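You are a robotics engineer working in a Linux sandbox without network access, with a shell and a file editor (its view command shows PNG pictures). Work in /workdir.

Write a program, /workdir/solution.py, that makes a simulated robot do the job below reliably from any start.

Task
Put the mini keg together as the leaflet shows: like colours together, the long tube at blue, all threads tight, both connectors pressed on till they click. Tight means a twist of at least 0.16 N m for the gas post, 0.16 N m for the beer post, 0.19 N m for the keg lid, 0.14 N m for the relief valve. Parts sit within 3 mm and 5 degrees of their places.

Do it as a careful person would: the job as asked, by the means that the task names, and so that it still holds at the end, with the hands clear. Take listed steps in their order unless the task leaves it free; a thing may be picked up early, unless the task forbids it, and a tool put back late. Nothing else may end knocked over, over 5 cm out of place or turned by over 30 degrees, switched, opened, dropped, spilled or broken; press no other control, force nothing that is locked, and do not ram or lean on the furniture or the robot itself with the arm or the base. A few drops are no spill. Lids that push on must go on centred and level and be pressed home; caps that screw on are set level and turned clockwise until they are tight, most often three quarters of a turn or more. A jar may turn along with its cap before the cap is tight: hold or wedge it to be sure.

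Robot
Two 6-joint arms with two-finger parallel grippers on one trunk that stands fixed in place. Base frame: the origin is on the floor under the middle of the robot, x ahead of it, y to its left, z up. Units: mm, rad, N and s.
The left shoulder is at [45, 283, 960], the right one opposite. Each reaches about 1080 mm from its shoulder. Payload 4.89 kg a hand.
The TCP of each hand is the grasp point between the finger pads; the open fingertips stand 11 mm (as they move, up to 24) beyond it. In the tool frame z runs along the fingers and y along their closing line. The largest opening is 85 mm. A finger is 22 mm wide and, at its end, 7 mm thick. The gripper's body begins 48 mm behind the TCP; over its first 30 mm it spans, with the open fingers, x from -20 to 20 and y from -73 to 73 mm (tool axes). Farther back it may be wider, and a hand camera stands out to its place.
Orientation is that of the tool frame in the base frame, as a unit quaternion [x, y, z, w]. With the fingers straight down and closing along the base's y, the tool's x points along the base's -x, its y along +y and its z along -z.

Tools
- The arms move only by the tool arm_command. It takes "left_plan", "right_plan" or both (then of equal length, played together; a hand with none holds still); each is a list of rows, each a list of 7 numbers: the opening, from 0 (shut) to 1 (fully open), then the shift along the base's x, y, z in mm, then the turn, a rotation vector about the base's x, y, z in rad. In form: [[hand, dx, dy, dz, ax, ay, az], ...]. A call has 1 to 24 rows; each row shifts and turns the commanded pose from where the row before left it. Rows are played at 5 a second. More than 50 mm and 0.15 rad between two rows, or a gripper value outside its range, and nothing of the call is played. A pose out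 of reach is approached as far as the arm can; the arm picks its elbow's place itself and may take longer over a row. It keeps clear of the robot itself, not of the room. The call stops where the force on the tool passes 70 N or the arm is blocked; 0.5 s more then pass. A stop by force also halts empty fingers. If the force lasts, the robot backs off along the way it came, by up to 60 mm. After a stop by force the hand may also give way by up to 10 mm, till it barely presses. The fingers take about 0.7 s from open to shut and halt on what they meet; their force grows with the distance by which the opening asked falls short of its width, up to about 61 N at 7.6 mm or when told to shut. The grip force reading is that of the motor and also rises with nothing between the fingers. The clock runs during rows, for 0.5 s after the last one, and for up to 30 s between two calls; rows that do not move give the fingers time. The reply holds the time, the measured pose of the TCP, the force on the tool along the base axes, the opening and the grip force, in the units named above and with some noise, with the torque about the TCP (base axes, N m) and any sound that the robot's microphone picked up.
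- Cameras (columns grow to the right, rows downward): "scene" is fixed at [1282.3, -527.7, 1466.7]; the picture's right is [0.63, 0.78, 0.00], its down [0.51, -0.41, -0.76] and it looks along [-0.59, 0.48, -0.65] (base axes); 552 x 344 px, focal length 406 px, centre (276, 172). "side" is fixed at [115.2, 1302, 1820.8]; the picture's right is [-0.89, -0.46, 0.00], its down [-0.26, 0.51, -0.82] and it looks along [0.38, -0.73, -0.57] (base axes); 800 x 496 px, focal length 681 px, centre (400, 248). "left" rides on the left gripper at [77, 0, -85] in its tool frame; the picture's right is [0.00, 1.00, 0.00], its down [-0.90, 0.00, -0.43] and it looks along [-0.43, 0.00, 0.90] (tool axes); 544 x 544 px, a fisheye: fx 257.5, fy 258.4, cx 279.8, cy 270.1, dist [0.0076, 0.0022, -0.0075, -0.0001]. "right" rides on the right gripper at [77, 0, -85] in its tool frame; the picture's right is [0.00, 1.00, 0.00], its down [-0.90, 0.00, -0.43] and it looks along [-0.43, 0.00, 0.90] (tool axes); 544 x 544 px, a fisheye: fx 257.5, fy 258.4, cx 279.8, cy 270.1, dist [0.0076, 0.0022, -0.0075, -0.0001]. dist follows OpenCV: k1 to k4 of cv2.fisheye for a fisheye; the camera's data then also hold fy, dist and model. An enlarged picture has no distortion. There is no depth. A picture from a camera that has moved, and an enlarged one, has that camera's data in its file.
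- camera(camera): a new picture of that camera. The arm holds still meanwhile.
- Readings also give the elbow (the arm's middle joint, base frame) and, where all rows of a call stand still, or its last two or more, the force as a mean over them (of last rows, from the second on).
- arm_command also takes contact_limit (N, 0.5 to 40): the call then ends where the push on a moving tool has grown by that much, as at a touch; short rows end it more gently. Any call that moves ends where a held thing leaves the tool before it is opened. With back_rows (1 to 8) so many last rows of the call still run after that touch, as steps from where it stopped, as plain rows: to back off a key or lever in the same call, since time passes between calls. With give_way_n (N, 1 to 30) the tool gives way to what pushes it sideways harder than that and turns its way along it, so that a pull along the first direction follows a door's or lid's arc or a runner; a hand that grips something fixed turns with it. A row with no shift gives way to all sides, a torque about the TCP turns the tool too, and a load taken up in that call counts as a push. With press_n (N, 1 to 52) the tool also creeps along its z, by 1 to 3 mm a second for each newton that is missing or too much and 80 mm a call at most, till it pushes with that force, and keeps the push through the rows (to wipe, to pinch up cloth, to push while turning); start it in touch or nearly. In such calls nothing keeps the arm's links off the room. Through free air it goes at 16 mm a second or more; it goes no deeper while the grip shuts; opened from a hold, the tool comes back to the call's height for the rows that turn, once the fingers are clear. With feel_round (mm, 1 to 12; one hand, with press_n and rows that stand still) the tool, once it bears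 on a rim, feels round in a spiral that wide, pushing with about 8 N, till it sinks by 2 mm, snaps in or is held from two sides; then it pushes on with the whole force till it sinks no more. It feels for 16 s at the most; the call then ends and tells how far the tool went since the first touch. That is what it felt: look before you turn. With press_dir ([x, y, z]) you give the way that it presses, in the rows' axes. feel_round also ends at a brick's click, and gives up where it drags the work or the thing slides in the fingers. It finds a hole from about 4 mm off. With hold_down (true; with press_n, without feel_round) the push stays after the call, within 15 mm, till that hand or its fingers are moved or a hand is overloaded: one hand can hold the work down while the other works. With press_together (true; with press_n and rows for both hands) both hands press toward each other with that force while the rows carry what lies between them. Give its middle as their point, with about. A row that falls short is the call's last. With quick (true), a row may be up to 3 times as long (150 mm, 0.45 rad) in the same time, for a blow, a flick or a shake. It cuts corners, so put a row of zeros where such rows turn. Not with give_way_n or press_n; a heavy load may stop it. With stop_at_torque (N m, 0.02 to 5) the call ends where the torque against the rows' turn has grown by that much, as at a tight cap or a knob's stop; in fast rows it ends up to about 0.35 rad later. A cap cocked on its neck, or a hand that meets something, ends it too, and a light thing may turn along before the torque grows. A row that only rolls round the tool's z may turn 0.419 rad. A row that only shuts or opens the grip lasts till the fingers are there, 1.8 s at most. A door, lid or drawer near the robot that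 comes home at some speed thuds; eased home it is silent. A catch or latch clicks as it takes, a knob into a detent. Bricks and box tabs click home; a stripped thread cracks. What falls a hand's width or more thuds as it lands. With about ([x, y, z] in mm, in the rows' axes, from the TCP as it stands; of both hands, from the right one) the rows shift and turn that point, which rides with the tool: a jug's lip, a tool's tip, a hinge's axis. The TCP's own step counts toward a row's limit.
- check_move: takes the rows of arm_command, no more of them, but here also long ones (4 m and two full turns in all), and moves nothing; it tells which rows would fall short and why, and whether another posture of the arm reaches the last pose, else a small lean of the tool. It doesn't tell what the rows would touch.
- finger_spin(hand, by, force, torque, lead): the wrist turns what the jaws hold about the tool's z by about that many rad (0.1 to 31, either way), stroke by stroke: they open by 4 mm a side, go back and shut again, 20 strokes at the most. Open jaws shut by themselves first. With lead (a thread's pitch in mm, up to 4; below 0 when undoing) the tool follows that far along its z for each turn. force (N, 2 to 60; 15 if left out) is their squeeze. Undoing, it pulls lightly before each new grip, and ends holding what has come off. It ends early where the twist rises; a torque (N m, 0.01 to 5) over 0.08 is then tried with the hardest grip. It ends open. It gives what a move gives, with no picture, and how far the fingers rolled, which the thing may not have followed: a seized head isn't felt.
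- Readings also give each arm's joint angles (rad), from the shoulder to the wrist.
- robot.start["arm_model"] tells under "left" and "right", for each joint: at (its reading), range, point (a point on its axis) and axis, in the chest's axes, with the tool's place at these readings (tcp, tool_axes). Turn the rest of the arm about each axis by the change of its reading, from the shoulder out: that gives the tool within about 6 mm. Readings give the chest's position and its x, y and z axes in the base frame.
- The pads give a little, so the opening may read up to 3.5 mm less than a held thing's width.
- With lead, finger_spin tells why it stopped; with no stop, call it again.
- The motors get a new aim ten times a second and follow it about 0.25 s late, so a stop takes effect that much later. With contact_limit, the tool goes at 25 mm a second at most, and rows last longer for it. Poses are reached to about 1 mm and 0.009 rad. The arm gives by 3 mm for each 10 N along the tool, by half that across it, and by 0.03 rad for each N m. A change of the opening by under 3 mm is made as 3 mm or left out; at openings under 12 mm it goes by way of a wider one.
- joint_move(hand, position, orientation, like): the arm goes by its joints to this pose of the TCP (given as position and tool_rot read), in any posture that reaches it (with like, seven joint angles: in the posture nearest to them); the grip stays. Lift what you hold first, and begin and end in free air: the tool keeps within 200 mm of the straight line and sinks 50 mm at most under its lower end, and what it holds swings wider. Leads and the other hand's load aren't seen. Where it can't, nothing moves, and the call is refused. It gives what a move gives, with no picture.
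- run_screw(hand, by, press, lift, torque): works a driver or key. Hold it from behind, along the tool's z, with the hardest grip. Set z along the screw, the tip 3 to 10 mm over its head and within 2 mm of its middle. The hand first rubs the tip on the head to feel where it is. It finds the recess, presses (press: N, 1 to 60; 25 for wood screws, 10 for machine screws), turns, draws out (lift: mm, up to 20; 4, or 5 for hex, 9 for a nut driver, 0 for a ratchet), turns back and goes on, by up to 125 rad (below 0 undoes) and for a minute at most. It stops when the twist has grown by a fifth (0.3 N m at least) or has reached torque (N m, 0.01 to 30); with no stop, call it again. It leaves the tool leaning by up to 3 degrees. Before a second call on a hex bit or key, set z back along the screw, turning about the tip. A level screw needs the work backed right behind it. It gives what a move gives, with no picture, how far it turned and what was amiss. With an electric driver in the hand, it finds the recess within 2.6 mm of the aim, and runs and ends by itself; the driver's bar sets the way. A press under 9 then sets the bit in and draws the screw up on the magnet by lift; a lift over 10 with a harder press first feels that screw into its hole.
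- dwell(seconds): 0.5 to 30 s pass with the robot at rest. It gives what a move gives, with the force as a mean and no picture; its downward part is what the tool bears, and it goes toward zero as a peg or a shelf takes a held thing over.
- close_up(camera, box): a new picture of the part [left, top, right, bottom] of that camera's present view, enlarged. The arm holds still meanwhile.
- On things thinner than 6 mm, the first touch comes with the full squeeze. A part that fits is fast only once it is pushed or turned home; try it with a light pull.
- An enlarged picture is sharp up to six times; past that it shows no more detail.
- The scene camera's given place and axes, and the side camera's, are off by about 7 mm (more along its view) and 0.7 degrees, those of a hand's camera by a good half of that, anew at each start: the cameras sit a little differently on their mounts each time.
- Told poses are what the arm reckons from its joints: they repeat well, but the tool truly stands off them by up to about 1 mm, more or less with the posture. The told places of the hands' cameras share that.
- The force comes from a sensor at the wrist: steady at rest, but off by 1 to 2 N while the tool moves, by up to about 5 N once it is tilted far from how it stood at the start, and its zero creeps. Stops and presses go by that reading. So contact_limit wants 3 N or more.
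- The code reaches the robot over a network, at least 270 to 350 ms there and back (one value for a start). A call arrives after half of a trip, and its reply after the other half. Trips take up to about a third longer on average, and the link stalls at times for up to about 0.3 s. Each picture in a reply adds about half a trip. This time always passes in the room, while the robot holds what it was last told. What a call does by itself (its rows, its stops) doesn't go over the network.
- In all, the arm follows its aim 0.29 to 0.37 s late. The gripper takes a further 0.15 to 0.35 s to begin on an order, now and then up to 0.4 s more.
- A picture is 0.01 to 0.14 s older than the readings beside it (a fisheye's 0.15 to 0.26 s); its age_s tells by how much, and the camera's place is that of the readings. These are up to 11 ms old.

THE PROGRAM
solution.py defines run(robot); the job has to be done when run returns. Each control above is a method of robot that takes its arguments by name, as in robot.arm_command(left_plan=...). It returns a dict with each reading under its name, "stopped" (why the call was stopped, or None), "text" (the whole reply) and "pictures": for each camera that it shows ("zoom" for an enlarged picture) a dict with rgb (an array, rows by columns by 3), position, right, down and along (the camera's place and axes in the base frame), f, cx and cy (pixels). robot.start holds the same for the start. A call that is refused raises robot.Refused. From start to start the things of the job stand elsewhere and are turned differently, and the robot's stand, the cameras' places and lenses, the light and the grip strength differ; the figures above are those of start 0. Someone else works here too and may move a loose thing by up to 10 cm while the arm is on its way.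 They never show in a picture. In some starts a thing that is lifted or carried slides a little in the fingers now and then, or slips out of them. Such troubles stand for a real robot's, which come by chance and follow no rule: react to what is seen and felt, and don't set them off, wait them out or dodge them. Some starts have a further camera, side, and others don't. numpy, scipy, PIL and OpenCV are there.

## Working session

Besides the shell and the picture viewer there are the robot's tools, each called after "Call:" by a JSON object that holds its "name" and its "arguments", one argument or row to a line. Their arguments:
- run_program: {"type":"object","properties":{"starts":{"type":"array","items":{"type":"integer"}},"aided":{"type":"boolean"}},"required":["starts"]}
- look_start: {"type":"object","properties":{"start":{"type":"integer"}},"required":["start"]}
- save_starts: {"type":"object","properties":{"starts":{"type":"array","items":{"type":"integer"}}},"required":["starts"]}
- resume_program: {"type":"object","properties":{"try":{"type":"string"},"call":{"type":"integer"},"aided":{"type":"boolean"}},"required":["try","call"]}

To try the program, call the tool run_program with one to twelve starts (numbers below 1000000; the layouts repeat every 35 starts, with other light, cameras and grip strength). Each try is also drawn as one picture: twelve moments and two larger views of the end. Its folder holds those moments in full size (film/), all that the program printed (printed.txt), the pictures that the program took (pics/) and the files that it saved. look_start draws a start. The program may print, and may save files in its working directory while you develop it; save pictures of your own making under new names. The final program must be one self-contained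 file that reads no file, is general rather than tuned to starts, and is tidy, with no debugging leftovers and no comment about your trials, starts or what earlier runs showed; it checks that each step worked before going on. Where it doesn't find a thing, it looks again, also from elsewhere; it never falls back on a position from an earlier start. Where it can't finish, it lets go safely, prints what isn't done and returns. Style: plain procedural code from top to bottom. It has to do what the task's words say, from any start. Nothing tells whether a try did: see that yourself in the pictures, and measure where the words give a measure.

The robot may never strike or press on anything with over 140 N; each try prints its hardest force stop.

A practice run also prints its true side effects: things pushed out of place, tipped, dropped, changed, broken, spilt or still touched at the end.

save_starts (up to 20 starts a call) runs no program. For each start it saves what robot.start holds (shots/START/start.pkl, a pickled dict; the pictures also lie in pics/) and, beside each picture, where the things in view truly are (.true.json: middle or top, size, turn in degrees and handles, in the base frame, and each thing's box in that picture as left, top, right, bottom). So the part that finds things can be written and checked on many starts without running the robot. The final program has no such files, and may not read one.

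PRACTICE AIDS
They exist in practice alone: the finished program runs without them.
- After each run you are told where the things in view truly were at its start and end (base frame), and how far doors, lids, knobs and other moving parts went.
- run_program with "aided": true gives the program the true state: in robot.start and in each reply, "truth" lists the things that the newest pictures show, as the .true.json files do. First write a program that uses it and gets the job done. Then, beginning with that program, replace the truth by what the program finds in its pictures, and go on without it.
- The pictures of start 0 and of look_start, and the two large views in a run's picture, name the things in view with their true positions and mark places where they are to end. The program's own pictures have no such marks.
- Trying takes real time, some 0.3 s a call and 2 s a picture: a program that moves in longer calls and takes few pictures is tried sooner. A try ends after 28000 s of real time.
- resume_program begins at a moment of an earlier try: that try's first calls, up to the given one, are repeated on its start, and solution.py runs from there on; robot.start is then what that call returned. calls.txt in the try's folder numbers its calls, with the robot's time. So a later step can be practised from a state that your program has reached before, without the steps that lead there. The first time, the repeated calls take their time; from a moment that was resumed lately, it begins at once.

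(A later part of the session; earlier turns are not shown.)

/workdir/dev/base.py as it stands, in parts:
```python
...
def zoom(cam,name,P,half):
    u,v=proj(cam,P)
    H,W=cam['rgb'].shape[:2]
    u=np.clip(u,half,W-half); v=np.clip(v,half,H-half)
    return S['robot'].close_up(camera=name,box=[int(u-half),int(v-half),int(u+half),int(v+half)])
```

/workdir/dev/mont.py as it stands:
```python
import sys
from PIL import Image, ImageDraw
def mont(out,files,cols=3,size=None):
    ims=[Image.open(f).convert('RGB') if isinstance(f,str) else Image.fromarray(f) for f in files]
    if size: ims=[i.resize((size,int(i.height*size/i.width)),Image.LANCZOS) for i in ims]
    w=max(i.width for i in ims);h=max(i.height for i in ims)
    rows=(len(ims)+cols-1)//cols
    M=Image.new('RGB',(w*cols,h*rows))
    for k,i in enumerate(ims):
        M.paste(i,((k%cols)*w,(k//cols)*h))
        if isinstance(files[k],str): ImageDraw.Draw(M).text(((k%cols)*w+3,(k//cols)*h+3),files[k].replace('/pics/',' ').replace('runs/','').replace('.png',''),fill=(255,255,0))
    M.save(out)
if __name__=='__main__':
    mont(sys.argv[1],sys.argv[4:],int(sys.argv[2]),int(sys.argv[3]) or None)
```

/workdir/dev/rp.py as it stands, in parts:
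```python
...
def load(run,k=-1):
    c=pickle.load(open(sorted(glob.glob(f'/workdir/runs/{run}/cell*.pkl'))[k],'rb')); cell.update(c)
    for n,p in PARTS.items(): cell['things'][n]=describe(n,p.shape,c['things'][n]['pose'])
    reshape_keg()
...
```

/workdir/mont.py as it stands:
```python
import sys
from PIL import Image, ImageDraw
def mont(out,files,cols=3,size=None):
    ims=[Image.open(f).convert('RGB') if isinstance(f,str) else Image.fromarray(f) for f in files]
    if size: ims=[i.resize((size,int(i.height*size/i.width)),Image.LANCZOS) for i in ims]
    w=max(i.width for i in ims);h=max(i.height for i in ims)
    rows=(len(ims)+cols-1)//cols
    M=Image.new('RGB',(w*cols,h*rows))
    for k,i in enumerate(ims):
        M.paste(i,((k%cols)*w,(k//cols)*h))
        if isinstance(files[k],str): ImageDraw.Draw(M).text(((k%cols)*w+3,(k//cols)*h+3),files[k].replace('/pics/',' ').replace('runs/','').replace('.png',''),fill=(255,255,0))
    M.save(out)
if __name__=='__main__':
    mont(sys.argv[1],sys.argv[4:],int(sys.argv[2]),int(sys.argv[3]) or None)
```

```bash
cd /workdir && python3 - <<'E'
import json,glob,os
fs=[f for f in sorted(glob.glob('runs/058_start221/pics/*.json')) if 'true' not in f and 'zoom' in f]
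calls=[l.split() for l in open('runs/058_start221/calls.txt')]
cu=[(int(c[0]),float(c[1])) for c in calls if c[3]=='close_up']
for f,c in zip(fs,cu):
    if 345<=c[0]<=470:
        d=json.load(open(f))
        print(c, os.path.basename(f), [round(x) for x in d['position']], [round(x,2) for x in d['along']], round(d['f']))
E
awk 'NR>=330 && NR<=420' runs/058_start221/calls.txt | awk '{printf "%s:%s%s ", $1, $2, ($4=="close_up"?"c":"")}'
```

```text
(347, 927.2) 398_zoom.json [715, -93, 1070] [0.2, 0.38, -0.9] 1010
(349, 931.5) 400_zoom.json [724, 52, 1076] [0.07, -0.42, -0.9] 1011
(351, 935.9) 403_zoom.json [918, -210, 955] [-0.07, -0.43, -0.9] 1010
(353, 939.4) 405_zoom.json [936, -358, 947] [-0.22, 0.31, -0.92] 1011
(355, 943.7) 407_zoom.json [702, -514, 1086] [-0.14, -0.12, -0.98] 372
(357, 946.8) 409_zoom.json [711, -295, 1086] [-0.09, -0.16, -0.98] 374
(359, 949.9) 411_zoom.json [918, -289, 1086] [-0.09, -0.16, -0.98] 373
(361, 953.1) 413_zoom.json [909, -509, 1087] [-0.14, -0.11, -0.98] 376
(363, 958.5) 415_zoom.json [586, -481, 936] [-0.07, -0.42, -0.91] 1012
(366, 966.5) 418_zoom.json [536, -602, 937] [0.21, 0.37, -0.9] 1013
(368, 974.5) 420_zoom.json [584, -552, 937] [0.21, 0.37, -0.9] 1011
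(370, 978.8) 422_zoom.json [683, -447, 931] [-0.4, -0.16, -0.9] 1011
(372, 983.1) 425_zoom.json [642, -426, 946] [-0.21, 0.37, -0.9] 1012
(374, 986.5) 427_zoom.json [608, -283, 939] [-0.09, -0.37, -0.92] 1011
(376, 994.3) 429_zoom.json [590, -279, 938] [-0.32, -0.29, -0.9] 1021
(378, 998.6) 431_zoom.json [532, -412, 944] [0.07, 0.43, -0.9] 1009
(381, 1006.8) 434_zoom.json [733, 143, 1087] [0.03, -0.18, -0.98] 370
(383, 1010.1) 436_zoom.json [746, 381, 1088] [0.09, -0.16, -0.98] 375
(385, 1013.8) 438_zoom.json [890, 388, 1088] [-0.1, -0.16, -0.98] 372
(387, 1016.9) 440_zoom.json [881, 172, 1087] [-0.14, -0.12, -0.98] 372
(389, 1023.1) 442_zoom.json [580, 206, 941] [-0.33, -0.28, -0.9] 1011
(391, 1027.5) 444_zoom.json [458, 134, 930] [0.43, 0.01, -0.9] 1010
(393, 1035.5) 447_zoom.json [410, 106, 934] [0.43, 0.01, -0.9] 1011
(395, 1039.2) 449_zoom.json [531, 207, 936] [-0.09, -0.43, -0.9] 1010
(397, 1047.3) 451_zoom.json [613, 199, 933] [-0.09, -0.43, -0.9] 1012
(399, 1051.0) 453_zoom.json [492, 98, 932] [0.43, 0.01, -0.9] 1010
(401, 1056.0) 455_zoom.json [860, 239, 939] [0.43, 0.01, -0.9] 1020
(403, 1060.4) 457_zoom.json [983, 309, 948] [-0.33, -0.27, -0.9] 1011
(406, 1069.5) 460_zoom.json [898, 337, 905] [0.22, -0.37, -0.9] 1021
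(412, 1081.1) 466_zoom.json [898, 337, 909] [0.22, -0.37, -0.9] 770
(421, 1104.7) 476_zoom.json [770, 207, 948] [-0.33, 0.28, -0.9] 1011
(423, 1108.2) 478_zoom.json [718, 335, 935] [-0.1, -0.37, -0.92] 1012
(427, 1120.1) 482_zoom.json [625, 338, 846] [0.63, -0.6, -0.5] 990
(432, 1130.1) 487_zoom.json [634, 330, 852] [0.62, -0.61, -0.5] 795
(435, 1138.0) 490_zoom.json [973, 116, 1078] [-0.17, -0.06, -0.98] 372
(437, 1141.5) 492_zoom.json [960, 302, 1033] [0.02, -0.73, -0.68] 373
(440, 1150.6) 496_zoom.json [638, -212, 1068] [0.5, 0.42, -0.76] 372
(443, 1158.3) 499_zoom.json [705, 111, 1092] [0.33, -0.28, -0.9] 372
(445, 1163.6) 501_zoom.json [874, 83, 1087] [-0.17, -0.06, -0.98] 370
(448, 1173.3) 504_zoom.json [824, -170, 1068] [0.61, 0.22, -0.76] 373
(451, 1183.5) 507_zoom.json [487, 160, 942] [0.33, -0.27, -0.9] 1012
(453, 1187.7) 509_zoom.json [609, 93, 933] [-0.44, 0.01, -0.9] 1013
(455, 1191.8) 511_zoom.json [611, 165, 942] [-0.08, -0.42, -0.9] 1011
(457, 1196.2) 513_zoom.json [612, 25, 933] [-0.2, 0.38, -0.9] 1018
(460, 1211.8) 517_zoom.json [718, -71, 1083] [0.33, 0.27, -0.9] 1012
(462, 1217.5) 519_zoom.json [790, 48, 1078] [-0.21, -0.38, -0.9] 1011
(465, 1229.1) 522_zoom.json [451, 61, 930] [0.34, -0.27, -0.9] 1011
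(467, 1232.6) 524_zoom.json [612, 32, 931] [-0.41, -0.14, -0.9] 1011
(470, 1242.5) 527_zoom.json [815, -231, 944] [0.33, 0.27, -0.9] 1013
330:880.7c 331:884.6 332:885.0c 333:888.8 334:889.2c 335:893.1 336:893.5c 337:896.7 338:897.3c 339:901.2 340:901.6c 341:908.4 342:908.9c 343:912.4 344:912.8c 345:923.0 346:926.7 347:927.2c 348:931.1 349:931.5c 350:935.3 351:935.9c 352:939.0 353:939.4c 354:943.3 355:943.7c 356:946.4 357:946.8c 358:949.5 359:949.9c 360:952.7 361:953.1c 362:958.0 363:958.5c 364:964.7 365:966.1 366:966.5c 367:974.1 368:974.5c 369:978.4 370:978.8c 371:982.7 372:983.1c 373:986.1 374:986.5c 375:994.0 376:994.3c 377:998.3 378:998.6c 379:1002.6 380:1006.3 381:1006.8c 382:1009.7 383:1010.1c 384:1013.4 385:1013.8c 386:1016.5 387:1016.9c 388:1022.7 389:1023.1c 390:1027.0 391:1027.5c 392:1035.0 393:1035.5c 394:1038.8 395:1039.2c 396:1046.9 397:1047.3c 398:1050.5 399:1051.0c 400:1055.6 401:1056.0c 402:1060.0 403:1060.4c 404:1065.4 405:1069.1 406:1069.5c 407:1072.7 408:1074.4 409:1075.9 410:1078.0 411:1080.7 412:1081.1c 413:1088.3 414:1090.6 415:1093.1 416:1096.4 417:1098.3 418:1100.4 419:1102.6 420:1104.3 
```

```bash
cd /workdir && P=runs/058_start221/pics && python3 mont.py /tmp/m221.png 4 380 $P/363_zoom.png $P/455_zoom.png $P/460_zoom.png $P/466_zoom.png $P/476_zoom.png $P/478_zoom.png $P/482_zoom.png $P/487_zoom.png; awk 'NR>=404 && NR<=440' runs/058_start221/calls.txt | awk '{printf "%s:%s%s ", $1, $2, ($4=="close_up"?"c":"")}'; cat src/4_find.py
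```

```text
404:1065.4 405:1069.1 406:1069.5c 407:1072.7 408:1074.4 409:1075.9 410:1078.0 411:1080.7 412:1081.1c 413:1088.3 414:1090.6 415:1093.1 416:1096.4 417:1098.3 418:1100.4 419:1102.6 420:1104.3 421:1104.7c 422:1107.6 423:1108.2c 424:1111.9 425:1117.9 426:1119.7 427:1120.1c 428:1123.2 429:1124.7 430:1126.9 431:1129.6 432:1130.1c 433:1135.0 434:1137.6 435:1138.0c 436:1141.0 437:1141.5c 438:1146.8 439:1150.2 440:1150.6c 

# ---------------------------------------------------------------- finding the boards and the leaflet

LEAFLET_SIZE = np.array([195.0, 420.0, 265.0])
LEAFLET_SLOPE = np.array([np.tan(30 * DEG), 0, 1])
PLAN_STEP = 6


def floor_plan(xs, ys, height):
    return grid(xs, ys, [height]).reshape(len(xs), len(ys), 3)


def table_map(views):
    """A plan of the table's top, and how far any picture shows each spot as wood, and as pale."""
    plan = floor_plan(np.arange(0, 1400, PLAN_STEP), np.arange(-1200, 1200, PLAN_STEP), TABLE + BOARD_SIZE[2])
    wood, pale = np.zeros((2,) + plan.shape[:2], np.float32)
    for view in views:
        colours = sample(cv2.GaussianBlur(view["rgb"], (0, 0), 0.8), project(view, plan))
        warm, yellow = np.moveaxis(hues(colours) - np.float32(view["cast"]), -1, 0)
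        wood = np.maximum(wood, ramp(warm, 0.1, 0.17) * ramp(yellow, 0.18, 0.28) * (colours[..., 0] > 70))
        pale = np.maximum(pale, ramp(warm, 0.09, 0.04) * ramp(yellow - warm, 0.02, 0.1) * (colours[..., 1] > 110))
    return plan, wood, pale


def find_oblongs(plan, within, around, size):
    """Poses of oblongs that have one look within them and another round them, best first."""
    cells = floor_plan(*[np.arange(-48, 49) * PLAN_STEP] * 2, 0)
    turns = circle(72)[:36]
    scores = []
    for turn in turns:
        depth = depth_in(about(2, turn), size, cells)
        inner, outer = depth > 0, (depth < -5) & (depth > -40)
        scores.append(cv2.filter2D(np.float32(within), -1, inner / inner.sum())
                      * cv2.filter2D(np.float32(around), -1, outer / outer.sum()))
    scores = np.array(scores)
    while scores.max() > 0.35:
        turn, row, column = np.unravel_index(scores.argmax(), scores.shape)
        yield frame(plan[row, column], turns[turn] * UP)
        scores[:, length(plan - plan[row, column]) < 300] = 0


def guess_boards(views):
    """Rough poses of the two boards, or of fewer."""
    plan, wood, pale = table_map(views)
    boards = list(itertools.islice(find_oblongs(plan, pale * (1 - wood), wood, BOARD_SIZE), 5))
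    return [board for board in boards if length(board[:3, 3] - boards[0][:3, 3]) < 900][:2]


def work_frame():
    """The pose midway between the boards, with x pointing away from the robot."""
    first, second = (board[:3, 3] for board in cell["boards"])
    ahead = np.cross(first - second, UP)
    ahead *= np.sign(dot(ahead, first))
    return frame((first + second) / 2, np.arctan2(ahead[1], ahead[0]) * UP)


def facing_away(pose):
    return pose @ about(2, np.pi * (dot(pose[:3, 0], work_frame()[:3, 0]) < 0))


def board_edges(view, eye, count=40):
    corners = np.array([(1, 1, 0), (-1, 1, 0), (-1, -1, 0), (1, -1, 0)]) * BOARD_SIZE / 2
    return straight_edges(np.stack([corners, np.roll(corners, -1, axis=0)], axis=1), eye, count, (MINT, PLAIN))


def colour_cast(views, board):
    """How a camera shifts the hues, by the look of a board."""
    spots = carry(board, grid(np.arange(-100, 101, 5), np.arange(-50, 51, 5), [0]))
    colours = np.concatenate([sample(view["rgb"], project(view, spots)[None])[0] for view in views])
    colours = colours[(colours.min(axis=1) > 60) & (colours.max(axis=1) < 250)]
    return np.median(hues(colours), axis=0) - (-0.08, 0.16) if len(colours) > 20 else np.zeros(2)


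def boss(radius, height, pose=np.eye(4)):
    return lathe([(0, radius, MINT), (height, radius, MINT), (height, 0, MINT)], pose)


def boss_poses(board):
    """Where a board's holders stand: the tube's on the side away from the keg, then the poppet's."""
    outward = np.sign(dot(board[:3, 1], board[:3, 3] - work_frame()[:3, 3]))
    return board @ frame([(90, 40 * outward, 0), (90, -40 * outward, 0)])


def boss_clouds(board):
    for_tube, for_poppet = boss_poses(board)
    return skin([boss(11.5, 18, for_tube), boss(8.5, 8, for_poppet)], 2)[0]


def surroundings_cloud():
    """Points on a bank at either end of the work area, beyond which other furniture may stand."""
    profile = np.array([(570, z) for z in range(0, 120, 12)] + [(y, 120 + max(y - 750, 0)) for y in range(570, 950, 12)])
    return carry(work_frame(), np.array([(x, side * y, z) for x in range(-500, 500, 15)
                                         for side in (-1, 1) for y, z in profile]))


def leaflet_cloud(foot, half):
    """Points on a panel that leans back from the middle of its foot."""
    rises = np.append((1, 4), np.arange(8, LEAFLET_SIZE[2] + 9, 8))
    spans = [grid([0], np.linspace(-half, half, int(half / np.clip(rise / 8, 1, 4))), [0]) for rise in rises]
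    return carry(foot, np.concatenate([span + rise * LEAFLET_SLOPE for span, rise in zip(spans, rises)]))


def broad_wall():
    """Points that stand in for the leaflet while it is not made out."""
    return leaflet_cloud(work_frame() @ frame((198, 0, -BOARD_SIZE[2])), 400)


def leaflet_edges(view, eye):
    corners = grid([0], np.array([-0.5, 0.5]) * LEAFLET_SIZE[1], [0]) + LEAFLET_SLOPE
    return straight_edges(np.array([corners, *zip(corners, corners + 200 * LEAFLET_SLOPE)]), eye, 50, (METAL, PLAIN))


def find_leaflet(far_views, near_views):
    """Points on the leaflet, which leans back behind the keg."""
    plan, wood, _ = table_map(far_views + near_views)
    local = carry(inverse(work_frame()), plan)
    behind = (local[..., 0] > 120) & (length(local) < 650) & (ground(plan, 10) == TABLE)
    before = 2 * np.maximum(wood, ground(plan, 10) > TABLE) * ramp(local[..., 0], 500, 200)
    stand = next(find_oblongs(plan, (1 - wood) * behind, before, LEAFLET_SIZE), None)
    if stand is None:
        return broad_wall()
    rough = facing_away(stand) @ frame((-LEAFLET_SIZE[0] / 2 - 4, 0, -BOARD_SIZE[2]))
    without_print = [dict(view, rgb=ndimage.grey_closing(view["rgb"], (5, 5, 1))) for view in near_views]
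    spread = np.array([15, 15, 1e-3, 1e-5, 1e-5, 0.06])
    foot, match = max((fit(without_print, leaflet_edges, guess, np.zeros(3), spread, (25, 15, 8, 4, 2))
                       for guess in rough @ frame(grid((-24, -8, 8, 24), [0], [0]))), key=lambda found: found[1])
    print("  leaflet", round(match, 2), (inverse(rough) @ foot)[:3, 3], turn_between(rough, foot)[2].round(3))  # DEBUG
    return leaflet_cloud(foot, LEAFLET_SIZE[1] / 2 + 4) if match > 0.18 else leaflet_cloud(rough, LEAFLET_SIZE[1] / 2 + 10)


# ---------------------------------------------------------------- finding the parts

def stances(name):
    """The ways in which a thing may rest: rows of its lean, its roll and the paint that gives it away."""
    thing, paint = cell["things"][name], RED if name.startswith("gas") else BLUE
    handled = "lost at" in thing or bool(thing["put at"])
    return {"keg": [(0, 0, RED), (0, 0, BLUE)],
            "tube": [(0, 0, DARK), (87, 0, METAL), (180, 0, METAL)],
            "poppet": [(tilt, 0, METAL) for tilt in (0, 60, 90, 180)],
            "post": [(tilt, 0, paint) for tilt in (0, 90, 110)] + [(180, 0, METAL)] * handled,
            "lid": [(tilt, 0, METAL) for tilt in (0, 90, 155) if tilt == 0 or "lost at" in thing],
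            "valve": [(tilt, 0, GREEN) for tilt in (0, 90, 180)],
            "connector": [(0, 0, paint), (180, 0, paint)]
                         + [(tilt, roll, paint) for tilt in (85, 105) for roll in (-20, 200)],
            }[thing["kind"]]


def bare_plate(view):
    """Where a picture shows the keg's plate and nothing that belongs on it."""
    keg = cell["things"]["keg"]
    cloud, plate = keg["cloud"], np.zeros_like(view["free"])
    level = (abs(cloud[:, 2] - PLATE) < 0.1) & (length(cloud[:, :2]) < PLATE_RADIUS - 2)
    blot(plate, view, carry(keg["pose"], cloud[level]), 4, 1)
    rings = length(cloud[:, None] - [GAS_PORT, BEER_PORT]).min(axis=1) < 16
    blot(plate, view, carry(keg["pose"], cloud[rings | (cloud[:, 2] > PLATE + 0.1)]), 2, 0)
    return plate * view["free"]


def search_maps(view, name):
    """Paint maps in which all that is not table, board or plate counts as metal, and known things are blanked."""
    maps = view["maps"] / np.float32(255)
    light = cv2.GaussianBlur(view["rgb"][..., 1].astype(np.float32), (0, 0), 0.8) + 12
    board = np.zeros_like(view["free"])
    plate = np.zeros_like(board) if name == "keg" else bare_plate(view)
    for pose in cell["boards"]:
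        blot(board, view, carry(pose, grid(np.linspace(-128, 128, 65), np.linspace(-78, 78, 40), (0, -7))), 3, 1)
    window = int(70 * view["focal"][0] / (view["pose"][2, 3] - TABLE))
    on_board, on_plate = (ramp(light / (ndimage.grey_closing(light * area, window) + 1), 0.9, darkest)
                          for area, darkest in ((board, 0.7), (plate, 0.5)))
    maps[METAL] = np.select([plate > 0, board > 0], [on_plate, np.maximum((1 - maps[MINT]) * (light < 255), 0.7 * on_board)],
                            maps.sum(axis=0).clip(0, 1))
    rims = np.concatenate([carry(pose, board_edges(view, UP, 200)[0]) for pose in cell["boards"]])
    blot(maps[METAL], view, np.concatenate([rims, rims - BOARD_SIZE[2] * UP]), 1.3, 0.25)
    unknown = view["free"].copy()
    for cloud in known_clouds(cell["things"] if name == "keg" else [name])[1:]:
        blot(unknown, view, cloud, 2 if len(cloud) < 1500 else np.clip(cloud[:, 2] - TABLE, 1, 6), 0)
    return maps * (unknown | plate)


def paint_scores(view, keen, thing, poses):
    """For each pose, how well a thing's paints fall on the right colours of one picture."""
    points, normals, paints = thing["marks"]
    eyes = unit(point(inverse(poses), view["pose"][:3, 3]))
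    facing = np.maximum(eyes @ normals.T, 0)
    pixels = np.clip(project(view, carry(poses, points)) + 0.5, 0, np.array(keen.shape[:0:-1]) - 1).astype(int)
    return (keen[paints, pixels[..., 1], pixels[..., 0]] * facing).sum(axis=-1) / facing.sum(axis=-1)


def slide_into_place(view, keen, thing, pose):
    """Slides and turns a lying tube over the ground till it covers its likeness in a picture."""
    half = thing["shape"][0]["z"].max() / 2
    steps = grid(np.linspace(-0.4, 0.4, 7) * half, np.linspace(-4, 4, 5), [0], np.linspace(-5, 5, 5) / half)
    for scale in (1, 1, 1, 0.5, 0.25):
        middle = frame(point(pose, half * UP), np.arctan2(pose[1, 2], pose[0, 2]) * UP)
        trials = middle @ frame(scale * steps[:, :3]) @ about(2, scale * steps[:, 3]) @ inverse(middle) @ pose
        pose = trials[paint_scores(view, keen, thing, trials).argmax()]
    return pose


def guesses(view, maps, name, near, radius):
    """The likeliest poses of a thing, by the colours of one picture."""
    thing = cell["things"][name]
    points, normals, paints = thing["marks"]
    eye, scale = view["pose"][:3, 3], pixels_per_mm(view, near)
    size = length(points.std(axis=0))
    keen = np.stack([cv2.GaussianBlur(layer, (0, 0), 0.06 * size * scale)
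                     - cv2.blur(layer, (int(4 * size * scale),) * 2) for layer in maps])
    found = []
    for tilt, roll, key in stances(name):
        stance = about(1, tilt * DEG) @ about(2, roll * DEG)
        telling = points[(paints == key) & (normals @ stance[2, :3] > -0.1)
                         & ~hidden(thing["shape"], points, 1e4 * stance[2, :3])]
        anchor, extent = telling.mean(axis=0), length((telling @ stance[:2, :3].T).std(axis=0))
        turns = circle(1 if tilt % 180 == 0 and len(thing["shape"]) == 1 else 36)
        poses = about(2, turns) @ stance @ frame(-anchor)
        height = -carry(poses[0], thing["cloud"])[:, 2].min()
        blobs = ndimage.uniform_filter(ndimage.uniform_filter(keen[key], extent * scale), extent * scale)
        rows, columns = np.nonzero((blobs == ndimage.maximum_filter(blobs, 1.5 * extent * scale)) & (blobs > 0.05))
        for peak in np.argsort(-blobs[rows, columns])[:10]:
            ray = view["pose"][:3, :3] @ np.append(((columns[peak], rows[peak]) - view["centre"]) / view["focal"], 1)
            high, low = eye + np.outer(TABLE + np.array([PLATE, 5]) + height - eye[2], ray / ray[2])
            level = TABLE + PLATE if name != "keg" and support(high) == TABLE + PLATE else ground(low)
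            spot = eye + ray * (level + height - eye[2]) / ray[2]
            if length((spot - near)[:2]) > radius or abs(point(inverse(work_frame()), spot)[1]) > 560:
                continue
            shifts = grid(*[np.linspace(-0.3, 0.3, 5) * extent] * 2, [0])
            trials = frame(spot + shifts)[:, None] @ poses
            scores = paint_scores(view, keen, thing, trials)
            for _ in range(min(len(turns), 2)):
                shift, turn = np.unravel_index(scores.argmax(), scores.shape)
                found.append((scores[shift, turn], trials[shift, turn]))
                scores[:, abs(wrap(turns - turns[turn])) < 1.2] = -1
    return [slide_into_place(view, keen, thing, pose) if thing["kind"] == "tube" and abs(pose[2, 2]) < 0.9 else pose
            for _, pose in sorted(found, key=lambda guess: -guess[0])[:8]]


def paint_match(views, maps, thing, pose):
    """How well a thing's paints agree with pictures, from 0 to 1."""
    points, normals, paints = thing["marks"]
    values, weights = [], []
    for view, layers in zip(views, maps):
        eye = point(inverse(pose), view["pose"][:3, 3])
        pixels = project(view, carry(pose, points))[None]
        values.append(np.choose(paints, [sample(layer, pixels)[0] for layer in layers]))
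        shows = ~hidden(thing["shape"], points, eye) * sample(view["free"], pixels)[0]
        weights.append(np.maximum(dot(normals, unit(eye - points)), 0) * shows)
    return np.sum(np.multiply(values, weights)) / (np.sum(weights) + 2)


def best_roll(views, maps, shape, pose):
    """A connector's pose, turned about its axis till its barb lies on metal beside its body."""
    rolls = pose @ about(2, circle(24))
    barb = carry(rolls, skin(shape[1:], 3)[0])
    scores = np.zeros(len(rolls))
    for view, layers in zip(views, maps):
        metal = layers[METAL].copy()
        blot(metal, view, carry(pose, skin(shape[:1], 2)[0]), 2, 0.4)
        scores += sample(metal, project(view, barb)).mean(axis=1)
        scores += [2 * find_edges(view, shape_edges(shape[1:], 1.5), roll, 2, 0)[3].sum() / 100 for roll in rolls]
    return rolls[scores.argmax()]


def shape_edges(shape, spacing):
    return lambda view, eye: outline(shape, eye, spacing)


def settle(views, name, pose, reaches):
    """Fits a resting thing to pictures, from a pose near its true one."""
    thing = cell["things"][name]
    middle = thing["cloud"].mean(axis=0)
    stands = abs(pose[2, 2]) > 0.999 and name != "lid"
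    spread = (6, 6, 1, 0.003, 0.003, 0.2) if stands else (5, 5, 5, 0.2, 0.2, 0.4)
    spacing = max(1.0, 0.06 * length(thing["cloud"].std(axis=0)[:2]))
    return fit(views, shape_edges(thing["shape"], spacing), pose, middle, np.array(spread), reaches)


def ground_gap(name, pose):
    cloud = carry(pose, cell["things"][name]["cloud"])
    return np.min(cloud[:, 2] - (ground if name == "keg" else support)(cloud, -2.5))


def weigh(views, maps, name, pose):
    """Fits a guess to the pictures; gives its score and its pose. A place where the jaws twice found nothing is out."""
    thing = cell["things"][name]
    pose, match = settle(views, name, pose, (8, 4, 2) if name in ("keg", "lid") else (4, 2))
    if sum(length(heart(name, pose) - place) < 6 for place in thing["not at"]) > 1:
        match = 0
    return match * paint_match(views, maps, thing, pose) * ramp(abs(ground_gap(name, pose)), 12, 3), pose


def variations(views, maps, name, pose):
    """Other poses to try for a thing that seems to lie at one."""
    thing = cell["things"][name]
    points, _, paints = thing["marks"]
    if thing["kind"] == "connector":
        return [best_roll(views, maps, thing["shape"], pose)]
    if name == "lid":
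        centres = point(pose, 10 * UP) + revolve(circle(6), 9, 0)
        floors = np.column_stack([centres[:, :2], support(centres, 20)])
        upturned = frame(floors + 26 * UP)[:, None] @ frame(turn=revolve(circle(6), 160 * DEG, 0))
        return list(frame(floors)) + list(upturned.reshape(-1, 4, 4)) * ("lost at" in thing)
    if thing["kind"] in ("post", "valve"):
        pivot, height, changes = points[paints < DARK].mean(axis=0) * UP, 13, grid([0], [0], [0], circle(10))
    elif abs(pose[2, 2]) < 0.9:
        pivot, height = thing["shape"][0]["z"].max() / 2 * UP, 5
        changes = (grid(np.arange(-12, 13, 4), (-2, 2), [0], (0, np.pi)) if name == "long tube"
                   else grid((-5, 0, 5), [0], [0], (-0.2, 0.2, np.pi - 0.2, np.pi + 0.2)))
    else:
        return []
    centre = point(pose, pivot)
    level = frame((*centre[:2], support(centre) + height), np.arctan2(pose[1, 2], pose[0, 2]) * UP)
    return level @ frame(changes[:, :3]) @ about(2, changes[:, 3]) @ about(1, np.pi / 2) @ frame(-pivot)


def apart(name, found):
    """Of scored poses, the best one at each place, best first."""
    middle = cell["things"][name]["cloud"].mean(axis=0)
    kept = []
    for score, pose in sorted(found, key=lambda candidate: -candidate[0]):
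        if all(length(point(pose, middle) - point(other, middle)) > 20 for _, other in kept):
            kept.append((score, pose))
    return kept


def search(views, name, near, radius):
    """The poses near a point at which pictures may show a thing, with scores, best first."""
    maps = [search_maps(view, name) for view in views]
    poses = [] if cell["things"][name]["pose"] is None else [cell["things"][name]["pose"]]
    for view, layers in zip(views, maps):
        poses += guesses(view, layers, name, near, radius)
    found = apart(name, [weigh(views, maps, name, pose) for pose in poses])
    for score, pose in found[:3]:
        if score > 0.2 * found[0][0]:
            found += [weigh(views, maps, name, other) for other in variations(views, maps, name, pose)]
    return apart(name, found)


def heart(name, pose):
    """The point of a thing to aim a camera at."""
    top = cell["things"][name]["shape"][0]["z"].max()
    return point(pose, (top if name == "keg" else max(top / 2, top - 30)) * UP)


def at_rest(name, pose):
    """A part's measured pose, set right on what it rests on."""
    axis, middle = pose[:3, 2], heart(name, pose)
    if name.endswith("poppet") and abs(axis[2]) < 0.15:
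        pose = frame(middle, np.cross(axis, unit(axis * (1, 1, 0)))) @ frame(-middle) @ pose
    return shifted(pose, -np.clip(ground_gap(name, pose), -3, 3) * UP)


def unmoved(thing, pose):
    """Whether a thing, at a pose, fills the room in which it was last seen."""
    if thing["last seen"] is None:
        return False
    return cKDTree(carry(thing["last seen"], thing["cloud"])).query(carry(pose, thing["cloud"]))[0].max() < 5


def try_all_round(views, name, pose):
    """The merit and pose of the best of all ways in which a poppet may rest near a pose. So many trials cost some merit."""
    half = cell["things"][name]["shape"][0]["z"].max() / 2
    shifts = grid(*[np.arange(-12, 13, 6)] * 2, [0])
    spots = heart(name, pose) + shifts[length(shifts) < 14]
    spots[:, 2] = support(spots, 4)
    lying = frame(spots + 5 * UP)[:, None] @ about(2, circle(12)) @ about(1, np.pi / 2)
    upright = frame(spots + half * UP)[:, None] @ about(1, circle(2))
    trials = np.concatenate([lying, upright], axis=1).reshape(-1, 4, 4) @ frame(-half * UP)
    maps = [search_maps(view, name) for view in views]
    score, pose = max((weigh(views, maps, name, trial) for trial in trials), key=lambda found: found[0])
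    pose, match = settle(views, name, pose, (1.5, 0.7))
    print("  all round", round(score, 2), round(match, 2), heart(name, pose))  # DEBUG
    return score + match - 0.05, pose


def inspect(name, pose):
    """Looks closely, from two sides, where a thing should be; keeps its pose if it is there."""
    thing = cell["things"][name]
    radius = {"keg": 85, "long tube": 60}.get(name, 50)
    for _ in range(3 if name == "long tube" else 2):
        target, views = heart(name, pose), []
        for _ in range(2):
            views += look_with_any_hand(target, 200, radius, views)
        thing["pose"] = pose
        found = search(views, name, target, 1.3 * radius) if len(views) == 2 else []
        thing["pose"] = None
        if not found or found[0][0] < 0.07:
            return False
        pose, match = settle(views, name, found[0][1], (1.5, 0.7))
        print("  inspect", name, [round(f[0], 2) for f in found[:3]], round(match, 2), heart(name, pose), round(ground_gap(name, pose), 1))  # DEBUG
        merit = found[0][0] + match
        if thing["kind"] == "poppet" and merit < 0.44:
            merit, pose = max((merit, pose), try_all_round(views, name, pose), key=lambda result: result[0])
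        if length(heart(name, pose) - target) < 0.6 * radius:
            if merit > (0.28 if unmoved(thing, pose) else 0.38) * thing["clarity"]:
                thing["pose"] = thing["last seen"] = pose if name == "keg" else at_rest(name, pose)
            break
    return thing["pose"] is not None


def look_with_any_hand(target, distance, radius, others=(), slant=20 * DEG):
    """A list of one view of a point, or of none."""
    near = nearest_hand(target)
    for hand in [cell["holder"]] if cell["held"] else [near, OTHER[near]]:
        view = look(hand, target, distance, radius, others, slant)
        if view:
            return [view]
    return []


def survey(centre, spacing):
    """Wide views of the table round a point."""
    views = []
    for corner in np.array([(-0.8, -1, 0), (-0.8, 1, 0), (1, 1, 0), (1, -1, 0)]):
        views += look_with_any_hand(centre + spacing * work_frame()[:3, :3] @ corner, 340, 165, slant=12 * DEG)
    return views


def find_in(views, name, near, radius):
    """Checks the likeliest places at which wide views show a thing."""
    found = search(views, name, near, radius) if views else []
    cell["things"][name]["pose"] = None
    return any(inspect(name, pose) for score, pose in found[:4] if score > 0.03)


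def find_again(name, pose):
    """Finds a thing where it was last, else near there, else anywhere on the table."""
    return inspect(name, pose) or find_near(name, heart(name, pose))


def find_near(name, near):
    if name == "lid" and find_lid_on_keg(near):
        return True
    views = look_with_any_hand(near, 340, 165, slant=12 * DEG)
    return find_in(views + look_with_any_hand(near, 340, 165, views), name, near, 200) or find_anywhere(name, near)


def find_lid_on_keg(near):
    """Looks on top of the keg for a lid that fell near it. There it leans on the neck, and its colour tells nothing."""
    thing, keg = cell["things"]["lid"], cell["things"]["keg"]["pose"]
    if length((near - keg[:3, 3])[:2]) > 140:
        return False
    views = look_with_any_hand(heart("keg", keg), 200, 95)
    views += look_with_any_hand(heart("keg", keg), 200, 95, views)
    if len(views) < 2:
        return False
    spots = grid(*[np.arange(-66, 67, 12)] * 2, [PLATE])
    spots = spots[length(spots[:, :2]) < 72]
    leans = np.cross(UP, unit(spots - NECK)) * 0.3 * (length(spots - NECK) < 52)[:, None]
    trials = [keg @ frame(spots + 18 * UP, leans) @ about(0, flip) @ frame(-10 * UP) for flip in (0, np.pi)]
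    rough = sorted((settle(views, "lid", trial, (8, 4, 2)) for trial in np.concatenate(trials)), key=lambda found: -found[1])
    poses = [settle(views, "lid", pose, (3, 1.5, 0.7))[0] for pose, _ in rough[:10]]
    scores = edge_scores(views, shape_edges(thing["shape"], 1), poses, 1, 30)
    print("  lid on keg", scores.max().round(2), poses[scores.argmax()][:3, 3])  # DEBUG
    if scores.max() > 0.18:
        thing["pose"] = thing["last seen"] = poses[scores.argmax()]
    return scores.max() > 0.18


def find_anywhere(name, near):
    centres = sorted(carry(work_frame(), grid([0], (-340, 0, 340), [0])), key=lambda centre: length(centre - near))
    return any(find_in(survey(centre, 115), name, centre, 330) for centre in centres)


def find_boards():
    """Finds the two boards in the first pictures, else in further ones; gives those pictures."""
    views = [make_view(picture, camera_pose(picture)) for picture in cell["robot"].start["pictures"].values()]
    cell["boards"] = guess_boards(views)
    for hand, swing in itertools.product(HANDS, (0, 0.7)):
        if len(cell["boards"]) == 2:
            break
        lookout = frame(shoulder(hand), swing * SIDE[hand] * UP) @ frame((480, 0, 220)) @ DOWNWARD @ about(1, -0.3)
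        if travel(hand, lookout, rest=2):
            for camera in (hand, "scene"):
                picture = cell["robot"].camera(camera=camera)["pictures"][camera]
                views.append(make_view(picture, camera_pose(picture)))
            cell["boards"] = guess_boards(views)
    return views


def find_everything():
    """Finds boards, leaflet, keg and parts; tells whether the work can begin."""
    first_views = find_boards()
    if len(cell["boards"]) < 2:
        return False
    cell["fixtures"] = [surroundings_cloud(), broad_wall(),
                        carry(work_frame(), grid(*[np.arange(-200, 201, 20)] * 2, [150]))]
    surveys = []
    for number, board in enumerate(cell["boards"]):
        views = survey(board[:3, 3], 95)
        for hand in {view["hand"] for view in views}:
            cell["cast"][hand] = colour_cast([view for view in views if view["hand"] == hand], board)
        for view in views:
            view.update(cast=cell["cast"][view["hand"]], maps=paint_maps(view["rgb"], cell["cast"][view["hand"]]))
        spread = np.array([20, 20, 1e-3, 1e-5, 1e-5, 0.1])
        cell["boards"][number] = facing_away(fit(views, board_edges, board, np.zeros(3), spread,
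                                                 (30, 20, 10, 5, 2.5, 1.5))[0])
        surveys.append(views)
    cell["fixtures"][1:] = [boss_clouds(board) for board in cell["boards"]] + [find_leaflet(first_views, sum(surveys, []))]

    middle = point(work_frame(), PLATE * UP)
    if not (find_in(look_with_any_hand(middle, 340, 170), "keg", middle, 300) or find_anywhere("keg", middle)):
        return False
    blue = [sum(search_maps(view, None)[BLUE].mean() for view in views) for views in surveys]
    gas_side, beer_side = np.argsort(blue)
    holder = boss_poses(cell["boards"][beer_side])[0]
    cell["fixtures"].append(carry(holder, skin([boss(11.5, 35)], 2)[0]))
    cell["things"]["long tube"]["last seen"] = holder
    inspect("long tube", holder)
    for side, names in ((beer_side, ("beer connector", "beer post", "valve", "beer poppet")),
                        (gas_side, ("gas connector", "gas post", "lid", "short tube", "gas poppet"))):
        for name in names:
            find_in(surveys[side], name, cell["boards"][side][:3, 3], 290)
    for name in reversed(PARTS):
        if cell["things"][name]["pose"] is None:
            find_anywhere(name, middle)
    return True
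```

View /tmp/m221.png

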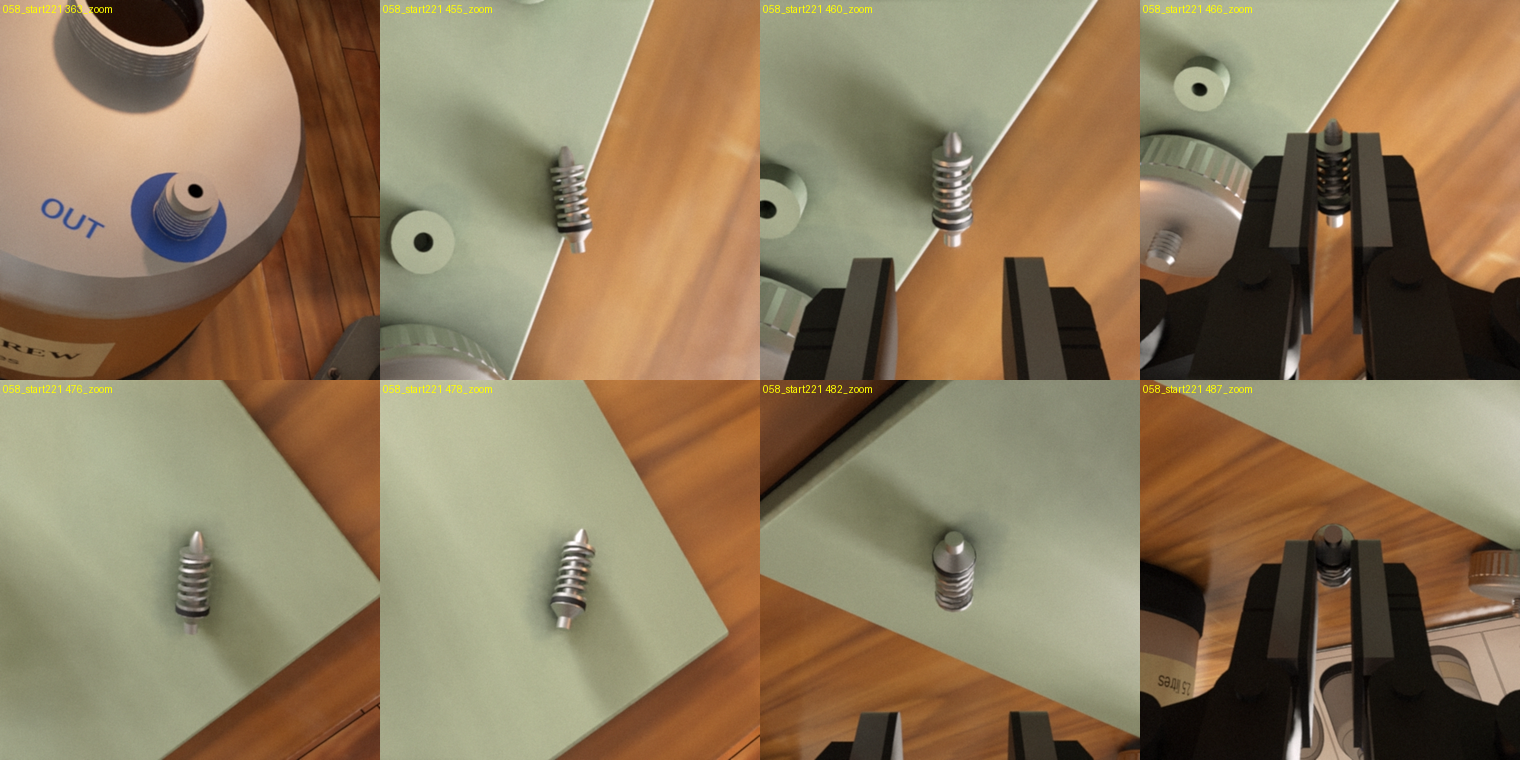

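```bash
cd /workdir; python3 - <<'E'
import json,glob,os
import numpy as np
port=np.array([767,-35,905.])
for f in sorted(glob.glob('runs/058_start229/pics/*zoom.json')):
    d=json.load(open(f))
    w=port-np.array(d['position']); r=np.linalg.norm(w)
    ang=np.degrees(np.arccos(w@np.array(d['along'])/r/np.linalg.norm(d['along'])))
    if ang<6 and r<260: print(os.path.basename(f), round(r), round(ang,1), round(d['f']), end=' | ')
E
echo; grep -n -i -E "debug|open\(|pickle|truth|\.load|\.save|imwrite|start [0-9]|trial[s]? [0-9]" solution.py; grep -n "^import\|^from" solution.py; grep -n "print(" solution.py; grep -n "#" solution.py | head -40; cmp solution.py runs/058_start229/solution.py && echo identical
```

```text
274_zoom.json 200 4.1 908 | 409_zoom.json 166 5.8 1045 | 410_zoom.json 166 5.8 576 | 453_zoom.json 197 4.9 912 | 693_zoom.json 221 3.3 907 | 697_zoom.json 187 1.3 1035 | 698_zoom.json 187 1.3 712 | 711_zoom.json 222 5.4 905 | 768_zoom.json 222 2.9 915 | 
6:import collections
7:import itertools
9:import cv2
10:import numpy as np
11:from scipy import ndimage
12:from scipy.spatial import cKDTree
13:from scipy.spatial.transform import Rotation
1680:        print(f"The {name} has slid in the fingers.")
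2096:    print(f"The {name} has taken a twist of {reached:.2f} N m.")
2173:        print(f"The {name} has left the fingers.")
2376:        print("The keg is put together.")
2378:        print(f"Stopped: {trouble}. Not done: {', '.join(remaining) or 'putting the keg back'}.")
19:# ---------------------------------------------------------------- geometry
90:# ---------------------------------------------------------------- the things' shapes
146:# A part's shape and port, and heights of its lower end over the keg's plate: where it first meets its seat,
147:# under which it may be let go, to which the hand must be able to take it, where it then rests, and where it ends.
161:FAINT = {"gas connector": 0.75, "lid": 0.8}  # how well the edges of pale, rounded parts show, against those of the others
266:# ---------------------------------------------------------------- pictures
338:# ---------------------------------------------------------------- fitting shapes to pictures
425:# ---------------------------------------------------------------- the arms
435:cell = {}  # all that is known of the robot and the things on the table
491:# ---------------------------------------------------------------- keeping clear
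555:# ---------------------------------------------------------------- moving
713:# ---------------------------------------------------------------- looking
844:# ---------------------------------------------------------------- finding the boards and the leaflet
972:# ---------------------------------------------------------------- finding the parts
1357:# ---------------------------------------------------------------- planning grips
1359:# Where the jaws may bear on a part: from and to which distance under its top, and its width there.
1547:# ---------------------------------------------------------------- taking and putting down
1855:# ---------------------------------------------------------------- setting the parts on their seats
2022:# ---------------------------------------------------------------- fastening
2024:# A threaded part's width, the height of the fingertips on it, its lead, and the twist in N m that counts as tight.
2026:FREE_RUN = 17.2  # how far, in rad, a thread is spun down: a little short of where it begins to bite
2126:# ---------------------------------------------------------------- the job
identical
```

View /workdir/runs/058_start229/film.png

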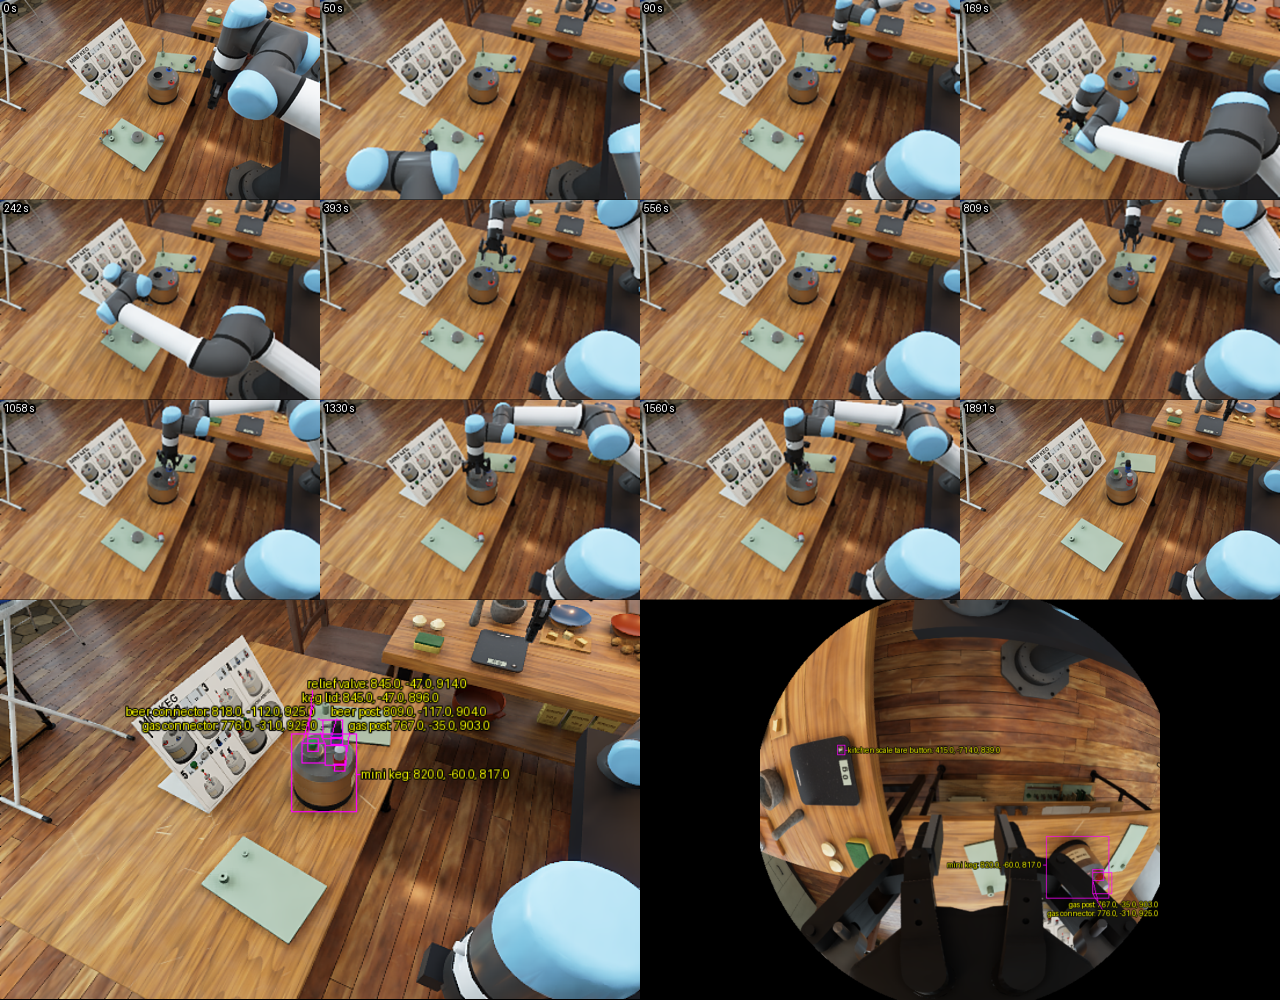

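```bash
cd /workdir && python3 - <<'E'
import json,glob,os
import numpy as np, cv2
port=np.array([767,-35,905.])
sel=[]
for f in sorted(glob.glob('runs/058_start229/pics/*zoom.json')):
    n=int(os.path.basename(f).split('_')[0])
    d=json.load(open(f))
    w=port-np.array(d['position']); r=np.linalg.norm(w)
    ang=np.degrees(np.arccos(w@np.array(d['along'])/r/np.linalg.norm(d['along'])))
    if ang<12 and r<260 and 380<n<620: sel.append(f.replace('.json','.png')); print(n, round(r), round(ang,1), round(d['f']), end=' | ')
os.system('python3 mont.py /tmp/m229.png 6 260 '+' '.join(sel[:18]))
E
```

```text
391 225 9.3 753 | 409 166 5.8 1045 | 410 166 5.8 576 | 453 197 4.9 912 | 455 202 7.6 914 | 
```

View /tmp/m229.png

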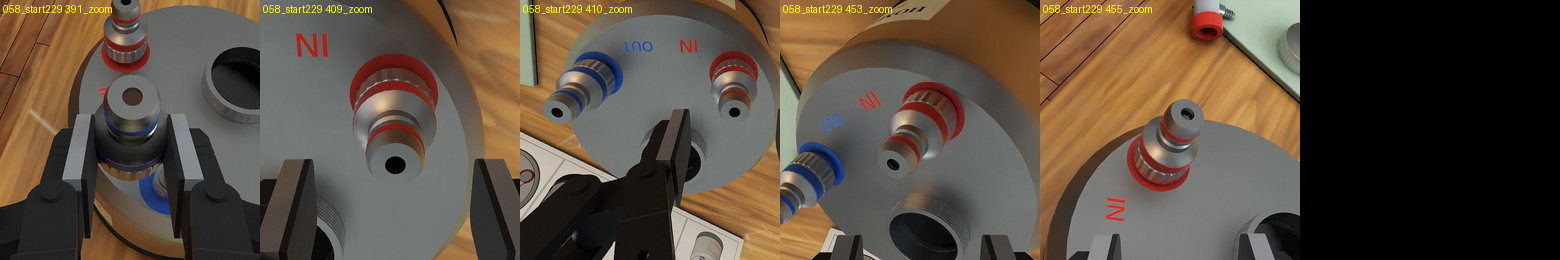

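```bash
cd /workdir && python3 - <<'E'
import cv2, numpy as np, json, glob, os
P='runs/058_start229/pics/'
def crop(n, p, half=55):
    d=json.load(open(f'{P}{n:03d}_zoom.json')); im=cv2.imread(f'{P}{n:03d}_zoom.png')
    w=np.array(p)-d['position']; z=w@d['along']
    u,v=d['cx']+d['f']*(w@d['right'])/z, d['cy']+d['f']*(w@d['down'])/z
    c=cv2.getRectSubPix(im,(2*half,2*half),(float(u),float(v)))
    c=cv2.resize(c,(380,380),interpolation=cv2.INTER_CUBIC); cv2.putText(c,str(n),(5,20),0,0.7,(0,255,255),2); return c
port=np.array([767,-35,905.]); early=[]
for f in sorted(glob.glob(P+'*zoom.json')):
    n=int(os.path.basename(f).split('_')[0]); d=json.load(open(f))
    w=port-np.array(d['position']); r=np.linalg.norm(w)
    ang=np.degrees(np.arccos(w@np.array(d['along'])/r))
    if ang<14 and r<260 and 300<n<385: early.append(n)
print(early)
tiles=[crop(n,port,130) for n in early[-5:]]+[crop(409,(767,-35,932)),crop(453,(767,-35,926)),crop(455,(767,-35,926))]
while len(tiles)%4: tiles.append(np.zeros_like(tiles[0]))
cv2.imwrite('/tmp/m229b.png',np.vstack([np.hstack(tiles[i:i+4]) for i in range(0,len(tiles),4)]))
E
```

```text
[312, 314, 364, 366, 370]
```

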